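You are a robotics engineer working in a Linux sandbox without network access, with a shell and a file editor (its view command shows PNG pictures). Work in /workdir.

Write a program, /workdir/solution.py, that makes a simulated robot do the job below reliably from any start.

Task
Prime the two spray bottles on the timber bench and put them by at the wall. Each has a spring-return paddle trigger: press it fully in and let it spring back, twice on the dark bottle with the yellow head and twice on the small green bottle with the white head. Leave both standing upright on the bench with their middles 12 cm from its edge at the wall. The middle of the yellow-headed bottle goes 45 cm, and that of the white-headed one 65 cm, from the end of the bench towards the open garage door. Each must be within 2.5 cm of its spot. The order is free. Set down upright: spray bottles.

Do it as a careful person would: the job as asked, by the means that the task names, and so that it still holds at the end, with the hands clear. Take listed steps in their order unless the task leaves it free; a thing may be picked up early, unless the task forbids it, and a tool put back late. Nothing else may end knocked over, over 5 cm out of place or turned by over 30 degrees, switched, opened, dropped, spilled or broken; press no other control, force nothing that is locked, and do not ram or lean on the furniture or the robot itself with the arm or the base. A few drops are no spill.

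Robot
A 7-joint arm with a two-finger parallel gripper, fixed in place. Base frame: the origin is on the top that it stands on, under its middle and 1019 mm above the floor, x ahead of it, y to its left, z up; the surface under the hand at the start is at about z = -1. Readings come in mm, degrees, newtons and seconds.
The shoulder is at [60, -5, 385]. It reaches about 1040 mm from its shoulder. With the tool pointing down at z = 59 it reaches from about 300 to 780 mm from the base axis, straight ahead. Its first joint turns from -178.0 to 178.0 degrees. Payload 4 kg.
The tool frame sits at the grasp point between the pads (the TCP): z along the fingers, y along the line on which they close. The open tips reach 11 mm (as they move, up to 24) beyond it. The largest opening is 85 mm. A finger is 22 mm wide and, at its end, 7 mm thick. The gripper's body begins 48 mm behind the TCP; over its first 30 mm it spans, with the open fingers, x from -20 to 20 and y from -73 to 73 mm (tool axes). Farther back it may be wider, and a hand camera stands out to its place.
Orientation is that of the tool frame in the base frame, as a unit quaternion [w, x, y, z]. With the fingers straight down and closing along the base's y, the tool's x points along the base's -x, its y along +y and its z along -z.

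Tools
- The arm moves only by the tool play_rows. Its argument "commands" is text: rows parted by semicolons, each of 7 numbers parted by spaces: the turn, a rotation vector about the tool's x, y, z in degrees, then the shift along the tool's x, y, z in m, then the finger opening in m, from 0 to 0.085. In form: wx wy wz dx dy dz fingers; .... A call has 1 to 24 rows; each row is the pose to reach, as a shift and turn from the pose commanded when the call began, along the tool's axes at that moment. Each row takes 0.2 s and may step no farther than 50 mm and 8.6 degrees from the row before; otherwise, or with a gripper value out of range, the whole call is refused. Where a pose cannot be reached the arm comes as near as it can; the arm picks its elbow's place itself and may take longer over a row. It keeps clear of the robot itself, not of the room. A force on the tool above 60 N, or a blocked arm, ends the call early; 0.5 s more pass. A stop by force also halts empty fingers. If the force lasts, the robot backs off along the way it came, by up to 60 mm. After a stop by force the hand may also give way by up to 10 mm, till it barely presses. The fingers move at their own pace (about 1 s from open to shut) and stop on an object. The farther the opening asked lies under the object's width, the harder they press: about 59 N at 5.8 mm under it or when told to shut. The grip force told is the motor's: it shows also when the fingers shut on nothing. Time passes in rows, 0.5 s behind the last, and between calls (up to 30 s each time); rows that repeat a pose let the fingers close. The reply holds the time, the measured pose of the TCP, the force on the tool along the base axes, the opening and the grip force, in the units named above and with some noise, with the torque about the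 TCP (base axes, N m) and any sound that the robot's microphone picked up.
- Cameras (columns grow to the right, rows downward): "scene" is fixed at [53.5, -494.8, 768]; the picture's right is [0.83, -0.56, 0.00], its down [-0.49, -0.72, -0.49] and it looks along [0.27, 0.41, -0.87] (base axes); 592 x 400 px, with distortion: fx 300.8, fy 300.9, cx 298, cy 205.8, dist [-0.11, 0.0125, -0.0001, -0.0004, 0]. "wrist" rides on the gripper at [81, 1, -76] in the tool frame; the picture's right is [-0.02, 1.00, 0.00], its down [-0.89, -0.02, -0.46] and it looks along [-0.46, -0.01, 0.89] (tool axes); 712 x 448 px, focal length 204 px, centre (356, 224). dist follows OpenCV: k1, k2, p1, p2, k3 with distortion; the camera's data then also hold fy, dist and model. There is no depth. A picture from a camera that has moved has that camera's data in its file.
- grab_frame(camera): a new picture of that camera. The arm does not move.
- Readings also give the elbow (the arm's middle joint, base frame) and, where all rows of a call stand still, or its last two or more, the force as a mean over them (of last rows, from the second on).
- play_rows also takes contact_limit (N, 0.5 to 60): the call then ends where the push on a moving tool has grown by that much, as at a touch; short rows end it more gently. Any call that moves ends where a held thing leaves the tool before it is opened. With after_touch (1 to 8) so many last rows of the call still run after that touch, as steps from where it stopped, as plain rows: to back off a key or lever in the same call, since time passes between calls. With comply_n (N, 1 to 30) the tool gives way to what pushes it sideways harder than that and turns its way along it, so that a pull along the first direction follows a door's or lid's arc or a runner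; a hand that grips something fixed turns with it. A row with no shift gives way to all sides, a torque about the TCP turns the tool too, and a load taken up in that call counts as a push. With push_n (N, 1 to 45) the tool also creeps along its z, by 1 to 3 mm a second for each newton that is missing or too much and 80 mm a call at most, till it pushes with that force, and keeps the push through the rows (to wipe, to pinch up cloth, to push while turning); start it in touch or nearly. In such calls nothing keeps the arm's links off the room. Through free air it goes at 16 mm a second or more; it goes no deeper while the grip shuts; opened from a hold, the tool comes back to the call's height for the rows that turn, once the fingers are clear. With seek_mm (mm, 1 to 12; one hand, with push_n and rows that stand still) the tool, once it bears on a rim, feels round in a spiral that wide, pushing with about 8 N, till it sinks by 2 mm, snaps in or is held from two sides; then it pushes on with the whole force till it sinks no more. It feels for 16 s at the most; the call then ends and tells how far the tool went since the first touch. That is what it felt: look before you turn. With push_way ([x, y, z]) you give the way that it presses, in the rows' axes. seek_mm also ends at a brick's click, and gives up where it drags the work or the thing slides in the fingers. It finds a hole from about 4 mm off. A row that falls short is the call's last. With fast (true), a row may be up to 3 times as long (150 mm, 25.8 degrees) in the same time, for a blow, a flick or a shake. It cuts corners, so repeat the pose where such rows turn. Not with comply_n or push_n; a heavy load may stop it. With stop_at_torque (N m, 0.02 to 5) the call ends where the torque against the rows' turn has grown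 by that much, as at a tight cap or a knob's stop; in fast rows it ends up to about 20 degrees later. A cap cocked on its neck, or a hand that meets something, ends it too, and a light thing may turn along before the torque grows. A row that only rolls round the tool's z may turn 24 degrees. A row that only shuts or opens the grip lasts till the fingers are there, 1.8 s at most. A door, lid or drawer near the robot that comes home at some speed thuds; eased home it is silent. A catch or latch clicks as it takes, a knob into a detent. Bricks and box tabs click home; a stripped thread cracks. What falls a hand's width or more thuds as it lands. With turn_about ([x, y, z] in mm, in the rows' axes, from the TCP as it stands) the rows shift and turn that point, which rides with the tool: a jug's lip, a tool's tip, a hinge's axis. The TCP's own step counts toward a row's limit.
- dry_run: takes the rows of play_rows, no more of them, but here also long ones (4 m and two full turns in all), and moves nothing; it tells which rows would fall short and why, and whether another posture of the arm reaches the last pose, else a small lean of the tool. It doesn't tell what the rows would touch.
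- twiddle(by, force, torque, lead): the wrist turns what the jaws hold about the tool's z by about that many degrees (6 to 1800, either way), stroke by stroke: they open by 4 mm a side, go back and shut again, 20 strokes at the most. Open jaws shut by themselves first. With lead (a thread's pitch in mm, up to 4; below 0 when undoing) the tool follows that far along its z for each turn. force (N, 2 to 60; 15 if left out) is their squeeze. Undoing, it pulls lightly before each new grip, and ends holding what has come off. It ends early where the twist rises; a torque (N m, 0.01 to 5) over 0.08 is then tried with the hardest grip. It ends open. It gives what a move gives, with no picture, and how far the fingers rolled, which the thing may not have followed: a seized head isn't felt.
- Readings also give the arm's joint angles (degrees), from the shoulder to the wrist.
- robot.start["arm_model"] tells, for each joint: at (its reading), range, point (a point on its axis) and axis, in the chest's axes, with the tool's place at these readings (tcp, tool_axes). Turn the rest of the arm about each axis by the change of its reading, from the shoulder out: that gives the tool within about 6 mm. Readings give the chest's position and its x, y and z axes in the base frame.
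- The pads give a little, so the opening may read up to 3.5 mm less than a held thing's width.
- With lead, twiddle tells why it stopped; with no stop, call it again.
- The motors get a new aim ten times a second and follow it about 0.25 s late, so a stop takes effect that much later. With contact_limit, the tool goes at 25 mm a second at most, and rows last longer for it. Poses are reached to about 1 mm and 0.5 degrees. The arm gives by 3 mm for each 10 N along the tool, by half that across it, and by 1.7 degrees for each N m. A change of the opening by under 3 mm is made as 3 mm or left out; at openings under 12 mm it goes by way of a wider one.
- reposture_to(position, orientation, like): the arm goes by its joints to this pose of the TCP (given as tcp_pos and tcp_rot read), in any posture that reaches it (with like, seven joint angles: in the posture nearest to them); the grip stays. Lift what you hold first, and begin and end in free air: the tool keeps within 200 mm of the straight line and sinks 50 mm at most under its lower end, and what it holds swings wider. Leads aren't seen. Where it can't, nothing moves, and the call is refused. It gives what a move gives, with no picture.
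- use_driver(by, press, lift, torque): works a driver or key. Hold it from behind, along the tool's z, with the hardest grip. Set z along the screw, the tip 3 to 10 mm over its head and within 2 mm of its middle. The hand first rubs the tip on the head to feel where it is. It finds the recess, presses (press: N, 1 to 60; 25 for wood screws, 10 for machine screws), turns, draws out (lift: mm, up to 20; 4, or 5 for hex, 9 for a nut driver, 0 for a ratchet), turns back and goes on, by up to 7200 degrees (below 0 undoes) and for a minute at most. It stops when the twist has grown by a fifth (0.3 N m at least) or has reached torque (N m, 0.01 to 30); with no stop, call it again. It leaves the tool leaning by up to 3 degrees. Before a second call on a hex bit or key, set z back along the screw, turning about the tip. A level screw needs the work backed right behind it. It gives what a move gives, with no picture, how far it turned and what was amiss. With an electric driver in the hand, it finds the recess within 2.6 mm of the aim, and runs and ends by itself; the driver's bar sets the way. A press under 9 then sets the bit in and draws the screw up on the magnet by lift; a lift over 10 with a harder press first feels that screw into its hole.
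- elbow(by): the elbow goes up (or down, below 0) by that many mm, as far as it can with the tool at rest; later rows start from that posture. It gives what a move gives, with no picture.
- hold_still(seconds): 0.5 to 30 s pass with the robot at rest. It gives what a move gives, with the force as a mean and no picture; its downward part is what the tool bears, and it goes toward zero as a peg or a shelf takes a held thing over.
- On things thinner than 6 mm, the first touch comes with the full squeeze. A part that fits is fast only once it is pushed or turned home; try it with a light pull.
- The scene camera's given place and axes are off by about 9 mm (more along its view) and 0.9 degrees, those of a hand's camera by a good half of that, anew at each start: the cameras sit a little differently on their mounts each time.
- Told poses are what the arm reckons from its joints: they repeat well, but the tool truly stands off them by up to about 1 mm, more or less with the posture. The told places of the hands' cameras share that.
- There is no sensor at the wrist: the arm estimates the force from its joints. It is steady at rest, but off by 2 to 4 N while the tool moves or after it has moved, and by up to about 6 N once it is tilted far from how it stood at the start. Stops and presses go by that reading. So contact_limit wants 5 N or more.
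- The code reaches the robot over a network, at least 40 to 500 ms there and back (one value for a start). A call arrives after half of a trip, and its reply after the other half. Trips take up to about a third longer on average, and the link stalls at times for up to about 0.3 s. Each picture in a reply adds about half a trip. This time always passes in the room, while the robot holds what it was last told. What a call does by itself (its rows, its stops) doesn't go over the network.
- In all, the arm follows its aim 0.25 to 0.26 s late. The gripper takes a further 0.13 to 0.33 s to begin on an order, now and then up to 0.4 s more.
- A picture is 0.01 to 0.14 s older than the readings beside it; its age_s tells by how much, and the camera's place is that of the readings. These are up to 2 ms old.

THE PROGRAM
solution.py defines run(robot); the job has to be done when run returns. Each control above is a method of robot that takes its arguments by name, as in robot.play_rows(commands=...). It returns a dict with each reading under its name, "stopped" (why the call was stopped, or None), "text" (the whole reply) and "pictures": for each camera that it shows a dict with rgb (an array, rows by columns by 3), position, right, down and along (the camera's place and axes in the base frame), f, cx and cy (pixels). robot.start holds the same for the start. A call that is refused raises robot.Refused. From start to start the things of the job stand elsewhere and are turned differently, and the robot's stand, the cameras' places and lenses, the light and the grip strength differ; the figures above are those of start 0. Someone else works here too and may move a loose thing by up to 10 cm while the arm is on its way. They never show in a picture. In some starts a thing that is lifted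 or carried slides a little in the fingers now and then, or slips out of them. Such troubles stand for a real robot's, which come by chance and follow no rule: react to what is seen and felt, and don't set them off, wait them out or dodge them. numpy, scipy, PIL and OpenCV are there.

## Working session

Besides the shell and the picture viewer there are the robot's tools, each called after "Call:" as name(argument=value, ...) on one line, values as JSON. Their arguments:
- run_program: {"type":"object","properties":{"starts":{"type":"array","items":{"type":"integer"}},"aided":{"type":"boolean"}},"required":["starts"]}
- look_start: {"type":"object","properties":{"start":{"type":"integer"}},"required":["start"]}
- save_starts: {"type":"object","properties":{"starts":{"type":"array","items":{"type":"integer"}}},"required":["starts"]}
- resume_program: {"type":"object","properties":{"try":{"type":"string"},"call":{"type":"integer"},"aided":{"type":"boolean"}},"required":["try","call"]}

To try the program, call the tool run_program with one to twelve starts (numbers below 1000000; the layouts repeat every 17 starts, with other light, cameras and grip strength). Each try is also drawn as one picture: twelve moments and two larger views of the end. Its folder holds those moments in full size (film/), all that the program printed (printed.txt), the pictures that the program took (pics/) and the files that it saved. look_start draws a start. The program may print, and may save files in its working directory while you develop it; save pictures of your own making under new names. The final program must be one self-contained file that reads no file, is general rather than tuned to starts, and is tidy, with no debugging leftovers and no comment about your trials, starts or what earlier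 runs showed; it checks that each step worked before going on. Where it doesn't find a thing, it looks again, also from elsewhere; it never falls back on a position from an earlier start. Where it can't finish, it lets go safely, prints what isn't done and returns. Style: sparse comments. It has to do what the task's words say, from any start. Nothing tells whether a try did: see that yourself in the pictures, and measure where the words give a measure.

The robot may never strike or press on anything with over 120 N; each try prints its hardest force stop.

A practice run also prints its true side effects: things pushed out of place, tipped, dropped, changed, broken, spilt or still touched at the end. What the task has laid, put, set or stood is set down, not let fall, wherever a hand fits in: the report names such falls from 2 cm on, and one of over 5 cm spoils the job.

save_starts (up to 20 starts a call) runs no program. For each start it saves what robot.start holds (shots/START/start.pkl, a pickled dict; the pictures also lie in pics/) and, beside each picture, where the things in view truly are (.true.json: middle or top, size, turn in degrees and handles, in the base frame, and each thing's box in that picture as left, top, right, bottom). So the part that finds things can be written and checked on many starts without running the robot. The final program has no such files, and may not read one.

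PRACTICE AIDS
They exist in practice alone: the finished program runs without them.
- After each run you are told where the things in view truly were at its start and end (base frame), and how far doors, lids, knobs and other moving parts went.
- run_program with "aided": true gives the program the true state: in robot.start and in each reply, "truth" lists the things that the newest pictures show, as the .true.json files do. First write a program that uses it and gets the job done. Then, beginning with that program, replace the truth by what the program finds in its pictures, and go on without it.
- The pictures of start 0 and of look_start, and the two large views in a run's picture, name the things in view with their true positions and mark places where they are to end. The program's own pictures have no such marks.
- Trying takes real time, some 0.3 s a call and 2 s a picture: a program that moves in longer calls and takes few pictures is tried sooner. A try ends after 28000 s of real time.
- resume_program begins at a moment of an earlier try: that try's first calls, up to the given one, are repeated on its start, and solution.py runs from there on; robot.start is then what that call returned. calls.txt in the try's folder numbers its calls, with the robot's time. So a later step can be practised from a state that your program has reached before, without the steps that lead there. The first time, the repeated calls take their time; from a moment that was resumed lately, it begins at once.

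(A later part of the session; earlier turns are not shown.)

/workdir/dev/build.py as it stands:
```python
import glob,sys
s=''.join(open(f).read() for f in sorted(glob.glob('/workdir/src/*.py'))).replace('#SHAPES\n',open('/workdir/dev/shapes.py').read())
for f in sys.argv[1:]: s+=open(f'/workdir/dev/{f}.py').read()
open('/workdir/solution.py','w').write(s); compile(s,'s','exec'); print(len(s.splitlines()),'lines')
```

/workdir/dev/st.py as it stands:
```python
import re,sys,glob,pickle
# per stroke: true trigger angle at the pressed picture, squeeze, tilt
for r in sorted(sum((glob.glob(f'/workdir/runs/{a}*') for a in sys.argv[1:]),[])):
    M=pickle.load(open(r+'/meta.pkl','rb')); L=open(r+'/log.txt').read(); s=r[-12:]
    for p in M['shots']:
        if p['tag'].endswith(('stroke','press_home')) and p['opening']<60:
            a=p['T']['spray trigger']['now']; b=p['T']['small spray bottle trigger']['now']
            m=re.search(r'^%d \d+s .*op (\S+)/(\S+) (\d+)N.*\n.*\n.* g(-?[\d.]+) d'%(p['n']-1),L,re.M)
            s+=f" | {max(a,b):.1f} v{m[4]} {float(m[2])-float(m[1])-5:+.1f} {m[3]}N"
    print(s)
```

Call:
run_program(starts=[203,200,207], aided=true)

```text
start 203: the program ran to its end; ended at 224 s after 144 calls; force stops 0; side effects: none; picture: runs/036_start203/film.png
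truly, at the start (base frame, mm): spray trigger middle [741.0, 125.0, 213.0], turned to -0.0 degrees (shut 0.0, open 24.0); small spray bottle trigger middle [488.0, -19.0, 179.0], turned to -0.0 degrees (shut 0.0, open 20.0); weed spray bottle middle [771.0, 116.0, 132.0], turned -16.0 degrees; timber bench top top [407.0, 48.0, -3.0], turned 5.0 degrees; small spray bottle middle [519.0, -17.0, 111.0], turned 5.0 degrees; sander switch middle [696.0, -116.0, 117.0], slid to 0.0 (shut 0.0, open 12.0); orbital sander middle [753.0, -70.0, 75.0], turned -3.0 degrees; sander pad middle [705.0, -67.0, 4.0], turned to 0.0 degrees (shut 0.0, open 360.0)
truly, at the end (base frame, mm): spray trigger middle [604.0, 234.0, 213.0], turned to -0.0 degrees (shut 0.0, open 24.0); small spray bottle trigger middle [408.0, 208.0, 179.0], turned to -0.0 degrees (shut 0.0, open 20.0); weed spray bottle middle [636.0, 228.0, 132.0], turned -10.0 degrees; timber bench top top [407.0, 48.0, -3.0], turned 5.0 degrees; small spray bottle middle [439.0, 212.0, 111.0], turned 8.0 degrees
truly, parts that move: spray trigger turns from 0 (shut) to 24 (open) degrees: -0 at the start, -0 to 24 on the way, -0 at the end; small spray bottle trigger turns from 0 (shut) to 20 (open) degrees: -0 at the start, -0 to 20 on the way, -0 at the end; sander switch slides from 0 (shut) to 12 (open) mm: 0 at the start, 0 to 0 on the way, 0 at the end; sander pad turns from 0 (shut) to 360 (open) degrees: 0 at the start, 0 to 0 on the way, 0 at the end
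Done: the white-headed bottle had 2 of 2 strokes and stands 2 mm from its spot.
Done: the yellow-headed bottle had 2 of 2 strokes and stands 1 mm from its spot.
calls 142 pics 50 cpu 14

start 200: the program ran to its end; ended at 248 s after 133 calls; force stops 0; side effects: none; picture: runs/036_start200/film.png
truly, at the start (base frame, mm): spray trigger middle [743.0, 285.0, 217.0], turned to -0.0 degrees (shut 0.0, open 24.0); small spray bottle trigger middle [365.0, 149.0, 181.0], turned to -0.0 degrees (shut 0.0, open 20.0); weed spray bottle middle [774.0, 284.0, 133.0], turned -3.0 degrees; timber bench top top [375.0, 60.0, -7.0], turned 0.0 degrees; small spray bottle middle [396.0, 149.0, 111.0], turned 0.0 degrees; sander switch middle [649.0, -128.0, 113.0], slid to 0.0 (shut 0.0, open 12.0); orbital sander middle [710.0, -87.0, 71.0], turned -8.0 degrees; sander pad middle [662.0, -80.0, 0.0], turned to 0.0 degrees (shut 0.0, open 360.0)
truly, at the end (base frame, mm): spray trigger middle [591.0, 223.0, 217.0], turned to -0.0 degrees (shut 0.0, open 24.0); small spray bottle trigger middle [390.0, 219.0, 181.0], turned to -0.0 degrees (shut 0.0, open 20.0); weed spray bottle middle [623.0, 220.0, 133.0], turned -5.0 degrees; timber bench top top [375.0, 60.0, -7.0], turned 0.0 degrees; small spray bottle middle [422.0, 220.0, 111.0], turned 3.0 degrees
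truly, parts that move: spray trigger turns from 0 (shut) to 24 (open) degrees: -0 at the start, -0 to 24 on the way, -0 at the end; small spray bottle trigger turns from 0 (shut) to 20 (open) degrees: -0 at the start, -0 to 20 on the way, -0 at the end; sander switch slides from 0 (shut) to 12 (open) mm: 0 at the start, 0 to 0 on the way, 0 at the end; sander pad turns from 0 (shut) to 360 (open) degrees: 0 at the start, 0 to 0 on the way, 0 at the end
Done: the white-headed bottle had 2 of 2 strokes and stands 2 mm from its spot.
Done: the yellow-headed bottle had 2 of 2 strokes and stands 3 mm from its spot.
calls 131 pics 40 cpu 13

start 207: the program ran to its end; ended at 209 s after 137 calls; force stops 0; side effects: none; picture: runs/036_start207/film.png
truly, at the start (base frame, mm): spray trigger middle [764.0, 197.0, 215.0], turned to -0.0 degrees (shut 0.0, open 24.0); small spray bottle trigger middle [545.0, 73.0, 176.0], turned to -0.0 degrees (shut 0.0, open 20.0); weed spray bottle middle [796.0, 190.0, 131.0], turned -13.0 degrees; timber bench top top [404.0, 80.0, -9.0], turned 7.0 degrees; small spray bottle middle [576.0, 76.0, 107.0], turned 7.0 degrees; sander switch middle [698.0, -74.0, 111.0], slid to 0.0 (shut 0.0, open 12.0); orbital sander middle [753.0, -27.0, 69.0], turned -1.0 degrees; sander pad middle [705.0, -26.0, -2.0], turned to 0.0 degrees (shut 0.0, open 360.0)
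truly, at the end (base frame, mm): spray trigger middle [598.0, 274.0, 215.0], turned to -0.0 degrees (shut 0.0, open 24.0); small spray bottle trigger middle [393.0, 237.0, 176.0], turned to -0.0 degrees (shut 0.0, open 20.0); weed spray bottle middle [631.0, 269.0, 131.0], turned -8.0 degrees; timber bench top top [404.0, 80.0, -9.0], turned 7.0 degrees; small spray bottle middle [424.0, 241.0, 107.0], turned 7.0 degrees
truly, parts that move: spray trigger turns from 0 (shut) to 24 (open) degrees: -0 at the start, -0 to 24 on the way, -0 at the end; small spray bottle trigger turns from 0 (shut) to 20 (open) degrees: -0 at the start, -0 to 20 on the way, -0 at the end; sander switch slides from 0 (shut) to 12 (open) mm: 0 at the start, 0 to 0 on the way, 0 at the end; sander pad turns from 0 (shut) to 360 (open) degrees: 0 at the start, 0 to 0 on the way, 0 at the end
Done: the white-headed bottle had 2 of 2 strokes and stands 5 mm from its spot.
Done: the yellow-headed bottle had 2 of 2 strokes and stands 5 mm from its spot.
calls 135 pics 41 cpu 13
```

```bash
cd /workdir && python3 dev/st.py 036; python3 dev/st3.py s 036; python3 dev/st3.py w 036; python3 dev/build.py; awk 'length>120' solution.py; grep -nE "truth|open\(|pickle" solution.py; python3 -m pyflakes solution.py 2>&1 | head
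```

```text
036_start200 | 20.0 v20.6 -0.1 29N | 20.0 v20.3 +0.2 32N | 23.4 v24.0 +0.6 32N | 24.0 v24.5 +4.4 55N | 23.6 v24.2 +0.6 33N | 24.0 v24.6 +4.4 56N
036_start203 | 20.0 v20.7 -1.1 21N | 20.0 v20.7 -0.8 27N | 24.0 v25.0 -0.7 30N | 24.0 v25.0 -0.4 29N
036_start207 | 18.9 v19.2 +0.7 27N | 20.0 v20.2 +4.0 45N | 20.0 v20.2 +0.0 29N | 23.1 v23.9 +1.2 31N | 24.0 v24.9 +4.1 44N | 22.3 v23.2 +1.6 29N | 24.0 v24.9 +4.1 40N
036_start200  | g20.0 tilt0 dyaw+0 29N lever 42.8 dz+0 | g20.0 tilt0 dyaw+0 32N lever 42.4 dz+0 [102.0, 54.0, 235.0]
036_start203  | g20.0 tilt2 dyaw+3 21N lever 45.5 dz+1 | g20.0 tilt2 dyaw+3 27N lever 45.5 dz+1 [101.0, 53.0, 227.0]
036_start207  | g18.9 tilt0 dyaw+0 27N lever 43.0 dz+0 | g20.0 tilt0 dyaw+0 45N lever 43.1 dz+0 | g20.0 tilt0 dyaw+0 29N lever 43.6 dz+0 [99.0, 52.0, 231.0]
036_start200  | g23.4 tilt0 dyaw-1 32N lever 45.8 dz+0 | g24.0 tilt0 dyaw+0 55N lever 45.8 dz+0 | g23.6 tilt0 dyaw+0 33N lever 45.3 dz+0 | g24.0 tilt0 dyaw+0 56N lever 45.2 dz+0 [96.0, 52.0, 279.0]
036_start203  | g24.0 tilt0 dyaw-1 30N lever 46.3 dz+0 | g24.0 tilt0 dyaw-1 29N lever 45.3 dz+0 [96.0, 52.0, 269.0]
036_start207  | g23.1 tilt0 dyaw+0 31N lever 44.5 dz+0 | g24.0 tilt0 dyaw+0 44N lever 44.6 dz+0 | g22.3 tilt0 dyaw-1 29N lever 44.2 dz+0 | g24.0 tilt0 dyaw+0 40N lever 44.1 dz+0 [100.0, 54.0, 279.0]
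1129 lines
python3.13: No module named pyflakes
```

Call:
run_program(starts=[210,211,212,213,214,215,216,217,218,219,220,221])

```text
start 210: the program ran to its end; ended at 213 s after 143 calls; force stops 0; side effects: none; picture: runs/037_start210/film.png
truly, at the start (base frame, mm): spray trigger middle [744.0, 134.0, 212.0], turned to -0.0 degrees (shut 0.0, open 24.0); small spray bottle trigger middle [402.0, -13.0, 170.0], turned to -0.0 degrees (shut 0.0, open 20.0); weed spray bottle middle [774.0, 124.0, 129.0], turned -18.0 degrees; timber bench top top [354.0, 42.0, -8.0], turned -4.0 degrees; small spray bottle middle [433.0, -15.0, 103.0], turned -4.0 degrees; sander switch middle [614.0, -166.0, 112.0], slid to 0.0 (shut 0.0, open 12.0); orbital sander middle [677.0, -130.0, 70.0], turned -12.0 degrees; sander pad middle [630.0, -119.0, -1.0], turned to 0.0 degrees (shut 0.0, open 360.0)
truly, at the end (base frame, mm): spray trigger middle [580.0, 196.0, 212.0], turned to -0.0 degrees (shut 0.0, open 24.0); small spray bottle trigger middle [382.0, 200.0, 170.0], turned to -0.0 degrees (shut 0.0, open 20.0); weed spray bottle middle [610.0, 186.0, 129.0], turned -18.0 degrees; timber bench top top [354.0, 42.0, -8.0], turned -4.0 degrees; small spray bottle middle [413.0, 197.0, 103.0], turned -5.0 degrees
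truly, parts that move: spray trigger turns from 0 (shut) to 24 (open) degrees: -0 at the start, -0 to 24 on the way, -0 at the end; small spray bottle trigger turns from 0 (shut) to 20 (open) degrees: -0 at the start, -0 to 20 on the way, -0 at the end; sander switch slides from 0 (shut) to 12 (open) mm: 0 at the start, 0 to 0 on the way, 0 at the end; sander pad turns from 0 (shut) to 360 (open) degrees: 0 at the start, 0 to 0 on the way, 0 at the end
Setback: the white-headed bottle slipped.
Done: the white-headed bottle had 2 of 2 strokes and stands 3 mm from its spot.
Done: the yellow-headed bottle had 2 of 2 strokes and stands 3 mm from its spot.

start 211: the program ran to its end; ended at 232 s after 132 calls; force stops 0; side effects: none; picture: runs/037_start211/film.png
truly, at the start (base frame, mm): spray trigger middle [648.0, 131.0, 211.0], turned to -0.0 degrees (shut 0.0, open 24.0); small spray bottle trigger middle [463.0, -68.0, 188.0], turned to -0.0 degrees (shut 0.0, open 20.0); weed spray bottle middle [682.0, 133.0, 130.0], turned 2.0 degrees; timber bench top top [333.0, 65.0, -5.0], turned 3.0 degrees; small spray bottle middle [494.0, -67.0, 115.0], turned 3.0 degrees; sander switch middle [616.0, -108.0, 115.0], slid to 0.0 (shut 0.0, open 12.0); orbital sander middle [675.0, -64.0, 73.0], turned -5.0 degrees; sander pad middle [627.0, -60.0, 1.0], turned to 0.0 degrees (shut 0.0, open 360.0)
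truly, at the end (base frame, mm): spray trigger middle [533.0, 236.0, 211.0], turned to -0.0 degrees (shut 0.0, open 24.0); small spray bottle trigger middle [332.0, 223.0, 188.0], turned to -0.0 degrees (shut 0.0, open 20.0); weed spray bottle middle [567.0, 235.0, 130.0], turned -2.0 degrees; timber bench top top [333.0, 65.0, -5.0], turned 3.0 degrees; small spray bottle middle [362.0, 225.0, 115.0], turned 4.0 degrees
truly, parts that move: spray trigger turns from 0 (shut) to 24 (open) degrees: -0 at the start, -0 to 24 on the way, -0 at the end; small spray bottle trigger turns from 0 (shut) to 20 (open) degrees: -0 at the start, -0 to 20 on the way, -0 at the end; sander switch slides from 0 (shut) to 12 (open) mm: 0 at the start, 0 to 0 on the way, 0 at the end; sander pad turns from 0 (shut) to 360 (open) degrees: 0 at the start, 0 to 0 on the way, 0 at the end
Done: the white-headed bottle had 2 of 2 strokes and stands 3 mm from its spot.
Done: the yellow-headed bottle had 2 of 2 strokes and stands 4 mm from its spot.

start 212: the program ran to its end; ended at 221 s after 132 calls; force stops 0; side effects: none; picture: runs/037_start212/film.png
truly, at the start (base frame, mm): spray trigger middle [802.0, 88.0, 212.0], turned to -0.0 degrees (shut 0.0, open 24.0); small spray bottle trigger middle [531.0, -7.0, 170.0], turned to -0.0 degrees (shut 0.0, open 20.0); weed spray bottle middle [831.0, 70.0, 132.0], turned -32.0 degrees; timber bench top top [415.0, 41.0, -3.0], turned 0.0 degrees; small spray bottle middle [562.0, -7.0, 105.0], turned 0.0 degrees; sander switch middle [688.0, -149.0, 117.0], slid to 0.0 (shut 0.0, open 12.0); orbital sander middle [749.0, -109.0, 75.0], turned -8.0 degrees; sander pad middle [701.0, -101.0, 4.0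], turned to 0.0 degrees (shut 0.0, open 360.0)
truly, at the end (base frame, mm): spray trigger middle [624.0, 210.0, 212.0], turned to -0.0 degrees (shut 0.0, open 24.0); small spray bottle trigger middle [430.0, 196.0, 170.0], turned to -0.0 degrees (shut 0.0, open 20.0); weed spray bottle middle [656.0, 202.0, 132.0], turned -14.0 degrees; timber bench top top [415.0, 41.0, -3.0], turned 0.0 degrees; small spray bottle middle [461.0, 196.0, 105.0], turned 0.0 degrees
truly, parts that move: spray trigger turns from 0 (shut) to 24 (open) degrees: -0 at the start, -0 to 24 on the way, -0 at the end; small spray bottle trigger turns from 0 (shut) to 20 (open) degrees: -0 at the start, -0 to 20 on the way, -0 at the end; sander switch slides from 0 (shut) to 12 (open) mm: 0 at the start, 0 to 0 on the way, 0 at the end; sander pad turns from 0 (shut) to 360 (open) degrees: 0 at the start, 0 to 0 on the way, 0 at the end
Done: the white-headed bottle had 2 of 2 strokes and stands 2 mm from its spot.
Done: the yellow-headed bottle had 2 of 2 strokes and stands 7 mm from its spot.

start 213: the program ran to its end; ended at 227 s after 131 calls; force stops 0; side effects: none; picture: runs/037_start213/film.png
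truly, at the start (base frame, mm): spray trigger middle [758.0, 146.0, 212.0], turned to -0.0 degrees (shut 0.0, open 24.0); small spray bottle trigger middle [493.0, -21.0, 176.0], turned to -0.0 degrees (shut 0.0, open 20.0); weed spray bottle middle [792.0, 148.0, 131.0], turned 4.0 degrees; timber bench top top [408.0, 51.0, -3.0], turned 6.0 degrees; small spray bottle middle [522.0, -18.0, 108.0], turned 6.0 degrees; sander switch middle [699.0, -109.0, 117.0], slid to 0.0 (shut 0.0, open 12.0); orbital sander middle [756.0, -62.0, 75.0], turned -2.0 degrees; sander pad middle [708.0, -60.0, 3.0], turned to 0.0 degrees (shut 0.0, open 360.0)
truly, at the end (base frame, mm): spray trigger middle [599.0, 232.0, 212.0], turned to -0.0 degrees (shut 0.0, open 24.0); small spray bottle trigger middle [400.0, 209.0, 176.0], turned to -0.0 degrees (shut 0.0, open 20.0); weed spray bottle middle [632.0, 233.0, 131.0], turned 2.0 degrees; timber bench top top [408.0, 51.0, -3.0], turned 6.0 degrees; small spray bottle middle [429.0, 213.0, 108.0], turned 6.0 degrees
truly, parts that move: spray trigger turns from 0 (shut) to 24 (open) degrees: -0 at the start, -0 to 24 on the way, -0 at the end; small spray bottle trigger turns from 0 (shut) to 20 (open) degrees: -0 at the start, -0 to 20 on the way, -0 at the end; sander switch slides from 0 (shut) to 12 (open) mm: 0 at the start, 0 to 0 on the way, 0 at the end; sander pad turns from 0 (shut) to 360 (open) degrees: 0 at the start, 0 to 0 on the way, 0 at the end
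Done: the white-headed bottle had 2 of 2 strokes and stands 4 mm from its spot.
Done: the yellow-headed bottle had 2 of 2 strokes and stands 1 mm from its spot.

start 214: the program ran to its end; ended at 186 s after 137 calls; force stops 0; side effects: none; picture: runs/037_start214/film.png
truly, at the start (base frame, mm): spray trigger middle [688.0, 148.0, 202.0], turned to -0.0 degrees (shut 0.0, open 24.0); small spray bottle trigger middle [558.0, 39.0, 186.0], turned to -0.0 degrees (shut 0.0, open 20.0); weed spray bottle middle [720.0, 139.0, 123.0], turned -16.0 degrees; timber bench top top [414.0, 51.0, -8.0], turned 6.0 degrees; small spray bottle middle [589.0, 42.0, 113.0], turned 6.0 degrees; sander switch middle [705.0, -109.0, 112.0], slid to 0.0 (shut 0.0, open 12.0); orbital sander middle [762.0, -63.0, 70.0], turned -2.0 degrees; sander pad middle [713.0, -61.0, -1.0], turned to 0.0 degrees (shut 0.0, open 360.0)
truly, at the end (base frame, mm): spray trigger middle [612.0, 240.0, 202.0], turned to -0.0 degrees (shut 0.0, open 24.0); small spray bottle trigger middle [411.0, 210.0, 186.0], turned to -0.0 degrees (shut 0.0, open 20.0); weed spray bottle middle [645.0, 234.0, 123.0], turned -10.0 degrees; timber bench top top [414.0, 51.0, -8.0], turned 6.0 degrees; small spray bottle middle [442.0, 213.0, 113.0], turned 5.0 degrees
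truly, parts that move: spray trigger turns from 0 (shut) to 24 (open) degrees: -0 at the start, -0 to 24 on the way, -0 at the end; small spray bottle trigger turns from 0 (shut) to 20 (open) degrees: -0 at the start, -0 to 20 on the way, -0 at the end; sander switch slides from 0 (shut) to 12 (open) mm: 0 at the start, 0 to 0 on the way, 0 at the end; sander pad turns from 0 (shut) to 360 (open) degrees: 0 at the start, 0 to 0 on the way, 0 at the end
Done: the white-headed bottle had 2 of 2 strokes and stands 2 mm from its spot.
Done: the yellow-headed bottle had 2 of 2 strokes and stands 4 mm from its spot.

start 215: the program ran to its end; ended at 191 s after 133 calls; force stops 0; side effects: none; picture: runs/037_start215/film.png
truly, at the start (base frame, mm): spray trigger middle [798.0, 145.0, 199.0], turned to -0.0 degrees (shut 0.0, open 24.0); small spray bottle trigger middle [480.0, 72.0, 174.0], turned to -0.0 degrees (shut 0.0, open 20.0); weed spray bottle middle [830.0, 144.0, 121.0], turned -2.0 degrees; timber bench top top [384.0, 17.0, -10.0], turned 3.0 degrees; small spray bottle middle [511.0, 73.0, 105.0], turned 3.0 degrees; sander switch middle [667.0, -157.0, 110.0], slid to 0.0 (shut 0.0, open 12.0); orbital sander middle [726.0, -113.0, 68.0], turned -5.0 degrees; sander pad middle [678.0, -109.0, -3.0], turned to 0.0 degrees (shut 0.0, open 360.0)
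truly, at the end (base frame, mm): spray trigger middle [585.0, 192.0, 199.0], turned to -0.0 degrees (shut 0.0, open 24.0); small spray bottle trigger middle [390.0, 176.0, 174.0], turned to -0.0 degrees (shut 0.0, open 20.0); weed spray bottle middle [617.0, 190.0, 121.0], turned -4.0 degrees; timber bench top top [384.0, 17.0, -10.0], turned 3.0 degrees; small spray bottle middle [421.0, 178.0, 105.0], turned 4.0 degrees
truly, parts that move: spray trigger turns from 0 (shut) to 24 (open) degrees: -0 at the start, -0 to 24 on the way, -0 at the end; small spray bottle trigger turns from 0 (shut) to 20 (open) degrees: -0 at the start, -0 to 20 on the way, -0 at the end; sander switch slides from 0 (shut) to 12 (open) mm: 0 at the start, 0 to 0 on the way, 0 at the end; sander pad turns from 0 (shut) to 360 (open) degrees: 0 at the start, 0 to 0 on the way, 0 at the end
Done: the white-headed bottle had 2 of 2 strokes and stands 4 mm from its spot.
Done: the yellow-headed bottle had 2 of 2 strokes and stands 2 mm from its spot.

start 216: the program ran to its end; ended at 212 s after 160 calls; force stops 0; side effects: none; picture: runs/037_start216/film.png
truly, at the start (base frame, mm): spray trigger middle [777.0, 160.0, 212.0], turned to -0.0 degrees (shut 0.0, open 24.0); small spray bottle trigger middle [452.0, -77.0, 182.0], turned to -0.0 degrees (shut 0.0, open 20.0); weed spray bottle middle [807.0, 145.0, 130.0], turned -26.0 degrees; timber bench top top [433.0, 32.0, -6.0], turned 3.0 degrees; small spray bottle middle [484.0, -75.0, 111.0], turned 3.0 degrees; sander switch middle [717.0, -142.0, 114.0], slid to 0.0 (shut 0.0, open 12.0)
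truly, at the end (base frame, mm): spray trigger middle [631.0, 209.0, 212.0], turned to -0.0 degrees (shut 0.0, open 24.0); small spray bottle trigger middle [428.0, 189.0, 182.0], turned to -0.0 degrees (shut 0.0, open 20.0); weed spray bottle middle [664.0, 203.0, 130.0], turned -11.0 degrees; timber bench top top [433.0, 32.0, -6.0], turned 3.0 degrees; small spray bottle middle [459.0, 191.0, 111.0], turned 4.0 degrees
truly, parts that move: spray trigger turns from 0 (shut) to 24 (open) degrees: -0 at the start, -0 to 24 on the way, -0 at the end; small spray bottle trigger turns from 0 (shut) to 20 (open) degrees: -0 at the start, -0 to 20 on the way, -0 at the end; sander switch slides from 0 (shut) to 12 (open) mm: 0 at the start, 0 to 0 on the way, 0 at the end; sander pad turns from 0 (shut) to 360 (open) degrees: 0 at the start, 0 to 0 on the way, 0 at the end
Setback: the white-headed bottle slipped.
Done: the white-headed bottle had 2 of 2 strokes and stands 6 mm from its spot.
Done: the yellow-headed bottle had 2 of 2 strokes and stands 2 mm from its spot.

start 217: the program ran to its end; ended at 266 s after 136 calls; force stops 0; side effects: none; picture: runs/037_start217/film.png
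truly, at the start (base frame, mm): spray trigger middle [743.0, 285.0, 217.0], turned to -0.0 degrees (shut 0.0, open 24.0); small spray bottle trigger middle [365.0, 149.0, 181.0], turned to -0.0 degrees (shut 0.0, open 20.0); weed spray bottle middle [775.0, 283.0, 133.0], turned -3.0 degrees; timber bench top top [375.0, 60.0, -7.0], turned 0.0 degrees; small spray bottle middle [396.0, 149.0, 111.0], turned 0.0 degrees; sander switch middle [649.0, -128.0, 113.0], slid to 0.0 (shut 0.0, open 12.0); orbital sander middle [710.0, -87.0, 71.0], turned -8.0 degrees
truly, at the end (base frame, mm): spray trigger middle [583.0, 215.0, 217.0], turned to -0.0 degrees (shut 0.0, open 24.0); small spray bottle trigger middle [378.0, 212.0, 181.0], turned to -0.0 degrees (shut 0.0, open 20.0); weed spray bottle middle [615.0, 213.0, 133.0], turned -4.0 degrees; timber bench top top [375.0, 60.0, -7.0], turned 0.0 degrees; small spray bottle middle [410.0, 212.0, 111.0], turned 1.0 degrees
truly, parts that move: spray trigger turns from 0 (shut) to 24 (open) degrees: -0 at the start, -0 to 24 on the way, -0 at the end; small spray bottle trigger turns from 0 (shut) to 20 (open) degrees: -0 at the start, -0 to 20 on the way, -0 at the end; sander switch slides from 0 (shut) to 12 (open) mm: 0 at the start, 0 to 0 on the way, 0 at the end; sander pad turns from 0 (shut) to 360 (open) degrees: 0 at the start, 0 to 0 on the way, 0 at the end
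Done: the white-headed bottle had 2 of 2 strokes and stands 4 mm from its spot.
Done: the yellow-headed bottle had 2 of 2 strokes and stands 1 mm from its spot.

start 218: the program ran to its end; ended at 283 s after 202 calls; force stops 0; side effects: none; picture: runs/037_start218/film.png
truly, at the start (base frame, mm): spray trigger middle [714.0, 259.0, 208.0], turned to -0.0 degrees (shut 0.0, open 24.0); small spray bottle trigger middle [422.0, -15.0, 163.0], turned to -0.0 degrees (shut 0.0, open 20.0); weed spray bottle middle [746.0, 246.0, 128.0], turned -21.0 degrees; timber bench top top [360.0, 23.0, -7.0], turned 6.0 degrees; small spray bottle middle [453.0, -11.0, 99.0], turned 6.0 degrees; sander switch middle [654.0, -133.0, 113.0], slid to 0.0 (shut 0.0, open 12.0); orbital sander middle [710.0, -86.0, 71.0], turned -2.0 degrees
truly, at the end (base frame, mm): spray trigger middle [546.0, 215.0, 208.0], turned to -0.0 degrees (shut 0.0, open 24.0); small spray bottle trigger middle [355.0, 183.0, 163.0], turned to -0.0 degrees (shut 0.0, open 20.0); weed spray bottle middle [580.0, 212.0, 128.0], turned -6.0 degrees; timber bench top top [360.0, 23.0, -7.0], turned 6.0 degrees; small spray bottle middle [386.0, 186.0, 99.0], turned 5.0 degrees
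truly, parts that move: spray trigger turns from 0 (shut) to 24 (open) degrees: -0 at the start, -0 to 24 on the way, -0 at the end; small spray bottle trigger turns from 0 (shut) to 20 (open) degrees: -0 at the start, -0 to 20 on the way, -0 at the end; sander switch slides from 0 (shut) to 12 (open) mm: 0 at the start, 0 to 0 on the way, 0 at the end; sander pad turns from 0 (shut) to 360 (open) degrees: 0 at the start, 0 to 0 on the way, 0 at the end
Setback: the white-headed bottle slipped.
Setback: the white-headed bottle slipped.
Setback: the white-headed bottle slipped.
Setback: the yellow-headed bottle is not where it was last seen.
Done: the white-headed bottle had 2 of 2 strokes and stands 4 mm from its spot.
Done: the yellow-headed bottle had 2 of 2 strokes and stands 1 mm from its spot.

start 219: the program ran to its end; ended at 196 s after 134 calls; force stops 0; side effects: none; picture: runs/037_start219/film.png
truly, at the start (base frame, mm): spray trigger middle [762.0, 275.0, 203.0], turned to -0.0 degrees (shut 0.0, open 24.0); small spray bottle trigger middle [204.0, 180.0, 180.0], turned to -0.0 degrees (shut 0.0, open 20.0); weed spray bottle middle [792.0, 262.0, 125.0], turned -25.0 degrees; timber bench top top [358.0, 60.0, -4.0], turned 0.0 degrees; small spray bottle middle [236.0, 180.0, 111.0], turned 0.0 degrees; sander switch middle [633.0, -127.0, 116.0], slid to 0.0 (shut 0.0, open 12.0); orbital sander middle [694.0, -86.0, 74.0], turned -8.0 degrees; sander pad middle [646.0, -79.0, 2.0], turned to 0.0 degrees (shut 0.0, open 360.0)
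truly, at the end (base frame, mm): spray trigger middle [572.0, 229.0, 203.0], turned to -0.0 degrees (shut 0.0, open 24.0); small spray bottle trigger middle [368.0, 220.0, 180.0], turned to -0.0 degrees (shut 0.0, open 20.0); weed spray bottle middle [604.0, 221.0, 125.0], turned -14.0 degrees; timber bench top top [358.0, 60.0, -4.0], turned 0.0 degrees; small spray bottle middle [400.0, 220.0, 111.0], turned 0.0 degrees
truly, parts that move: spray trigger turns from 0 (shut) to 24 (open) degrees: -0 at the start, -0 to 24 on the way, -0 at the end; small spray bottle trigger turns from 0 (shut) to 20 (open) degrees: -0 at the start, -0 to 20 on the way, -0 at the end; sander switch slides from 0 (shut) to 12 (open) mm: 0 at the start, 0 to 0 on the way, 0 at the end; sander pad turns from 0 (shut) to 360 (open) degrees: 0 at the start, 0 to 0 on the way, 0 at the end
Done: the white-headed bottle had 2 of 2 strokes and stands 1 mm from its spot.
Done: the yellow-headed bottle had 2 of 2 strokes and stands 2 mm from its spot.

start 220: the program ran to its end; ended at 203 s after 136 calls; force stops 0; side effects: none; picture: runs/037_start220/film.png
truly, at the start (base frame, mm): spray trigger middle [741.0, 125.0, 213.0], turned to -0.0 degrees (shut 0.0, open 24.0); small spray bottle trigger middle [488.0, -19.0, 179.0], turned to -0.0 degrees (shut 0.0, open 20.0); weed spray bottle middle [771.0, 116.0, 132.0], turned -16.0 degrees; timber bench top top [407.0, 48.0, -3.0], turned 5.0 degrees; small spray bottle middle [519.0, -17.0, 111.0], turned 5.0 degrees; sander switch middle [696.0, -116.0, 117.0], slid to 0.0 (shut 0.0, open 12.0); orbital sander middle [753.0, -70.0, 75.0], turned -3.0 degrees; sander pad middle [705.0, -67.0,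 4.0], turned to 0.0 degrees (shut 0.0, open 360.0)
truly, at the end (base frame, mm): spray trigger middle [602.0, 235.0, 213.0], turned to -0.0 degrees (shut 0.0, open 24.0); small spray bottle trigger middle [409.0, 209.0, 179.0], turned to -0.0 degrees (shut 0.0, open 20.0); weed spray bottle middle [633.0, 232.0, 132.0], turned -7.0 degrees; timber bench top top [407.0, 48.0, -3.0], turned 5.0 degrees; small spray bottle middle [440.0, 211.0, 111.0], turned 5.0 degrees
truly, parts that move: spray trigger turns from 0 (shut) to 24 (open) degrees: -0 at the start, -0 to 24 on the way, -0 at the end; small spray bottle trigger turns from 0 (shut) to 20 (open) degrees: -0 at the start, -0 to 20 on the way, -0 at the end; sander switch slides from 0 (shut) to 12 (open) mm: 0 at the start, 0 to 0 on the way, 0 at the end; sander pad turns from 0 (shut) to 360 (open) degrees: 0 at the start, 0 to 0 on the way, 0 at the end
Done: the white-headed bottle had 2 of 2 strokes and stands 4 mm from its spot.
Done: the yellow-headed bottle had 2 of 2 strokes and stands 4 mm from its spot.

start 221: the program ran to its end; ended at 183 s after 127 calls; force stops 0; side effects: none; picture: runs/037_start221/film.png
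truly, at the start (base frame, mm): spray trigger middle [725.0, 151.0, 212.0], turned to -0.0 degrees (shut 0.0, open 24.0); small spray bottle trigger middle [464.0, 101.0, 189.0], turned to -0.0 degrees (shut 0.0, open 20.0); weed spray bottle middle [754.0, 136.0, 132.0], turned -28.0 degrees; timber bench top top [389.0, -13.0, -1.0], turned 1.0 degrees; small spray bottle middle [495.0, 101.0, 118.0], turned 1.0 degrees; sander switch middle [664.0, -198.0, 119.0], slid to 0.0 (shut 0.0, open 12.0); orbital sander middle [725.0, -157.0, 77.0], turned -8.0 degrees; sander pad middle [677.0, -150.0, 5.0], turned to 0.0 degrees (shut 0.0, open 360.0)
truly, at the end (base frame, mm): spray trigger middle [596.0, 157.0, 212.0], turned to -0.0 degrees (shut 0.0, open 24.0); small spray bottle trigger middle [398.0, 145.0, 189.0], turned to -0.0 degrees (shut 0.0, open 20.0); weed spray bottle middle [628.0, 149.0, 132.0], turned -15.0 degrees; timber bench top top [389.0, -13.0, -1.0], turned 1.0 degrees; small spray bottle middle [428.0, 145.0, 118.0], turned 0.0 degrees
truly, parts that move: spray trigger turns from 0 (shut) to 24 (open) degrees: -0 at the start, -0 to 24 on the way, -0 at the end; small spray bottle trigger turns from 0 (shut) to 20 (open) degrees: -0 at the start, -0 to 20 on the way, -0 at the end; sander switch slides from 0 (shut) to 12 (open) mm: 0 at the start, 0 to 0 on the way, 0 at the end; sander pad turns from 0 (shut) to 360 (open) degrees: 0 at the start, 0 to 0 on the way, 0 at the end
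Done: the white-headed bottle had 2 of 2 strokes and stands 1 mm from its spot.
Done: the yellow-headed bottle had 2 of 2 strokes and stands 1 mm from its spot.
```

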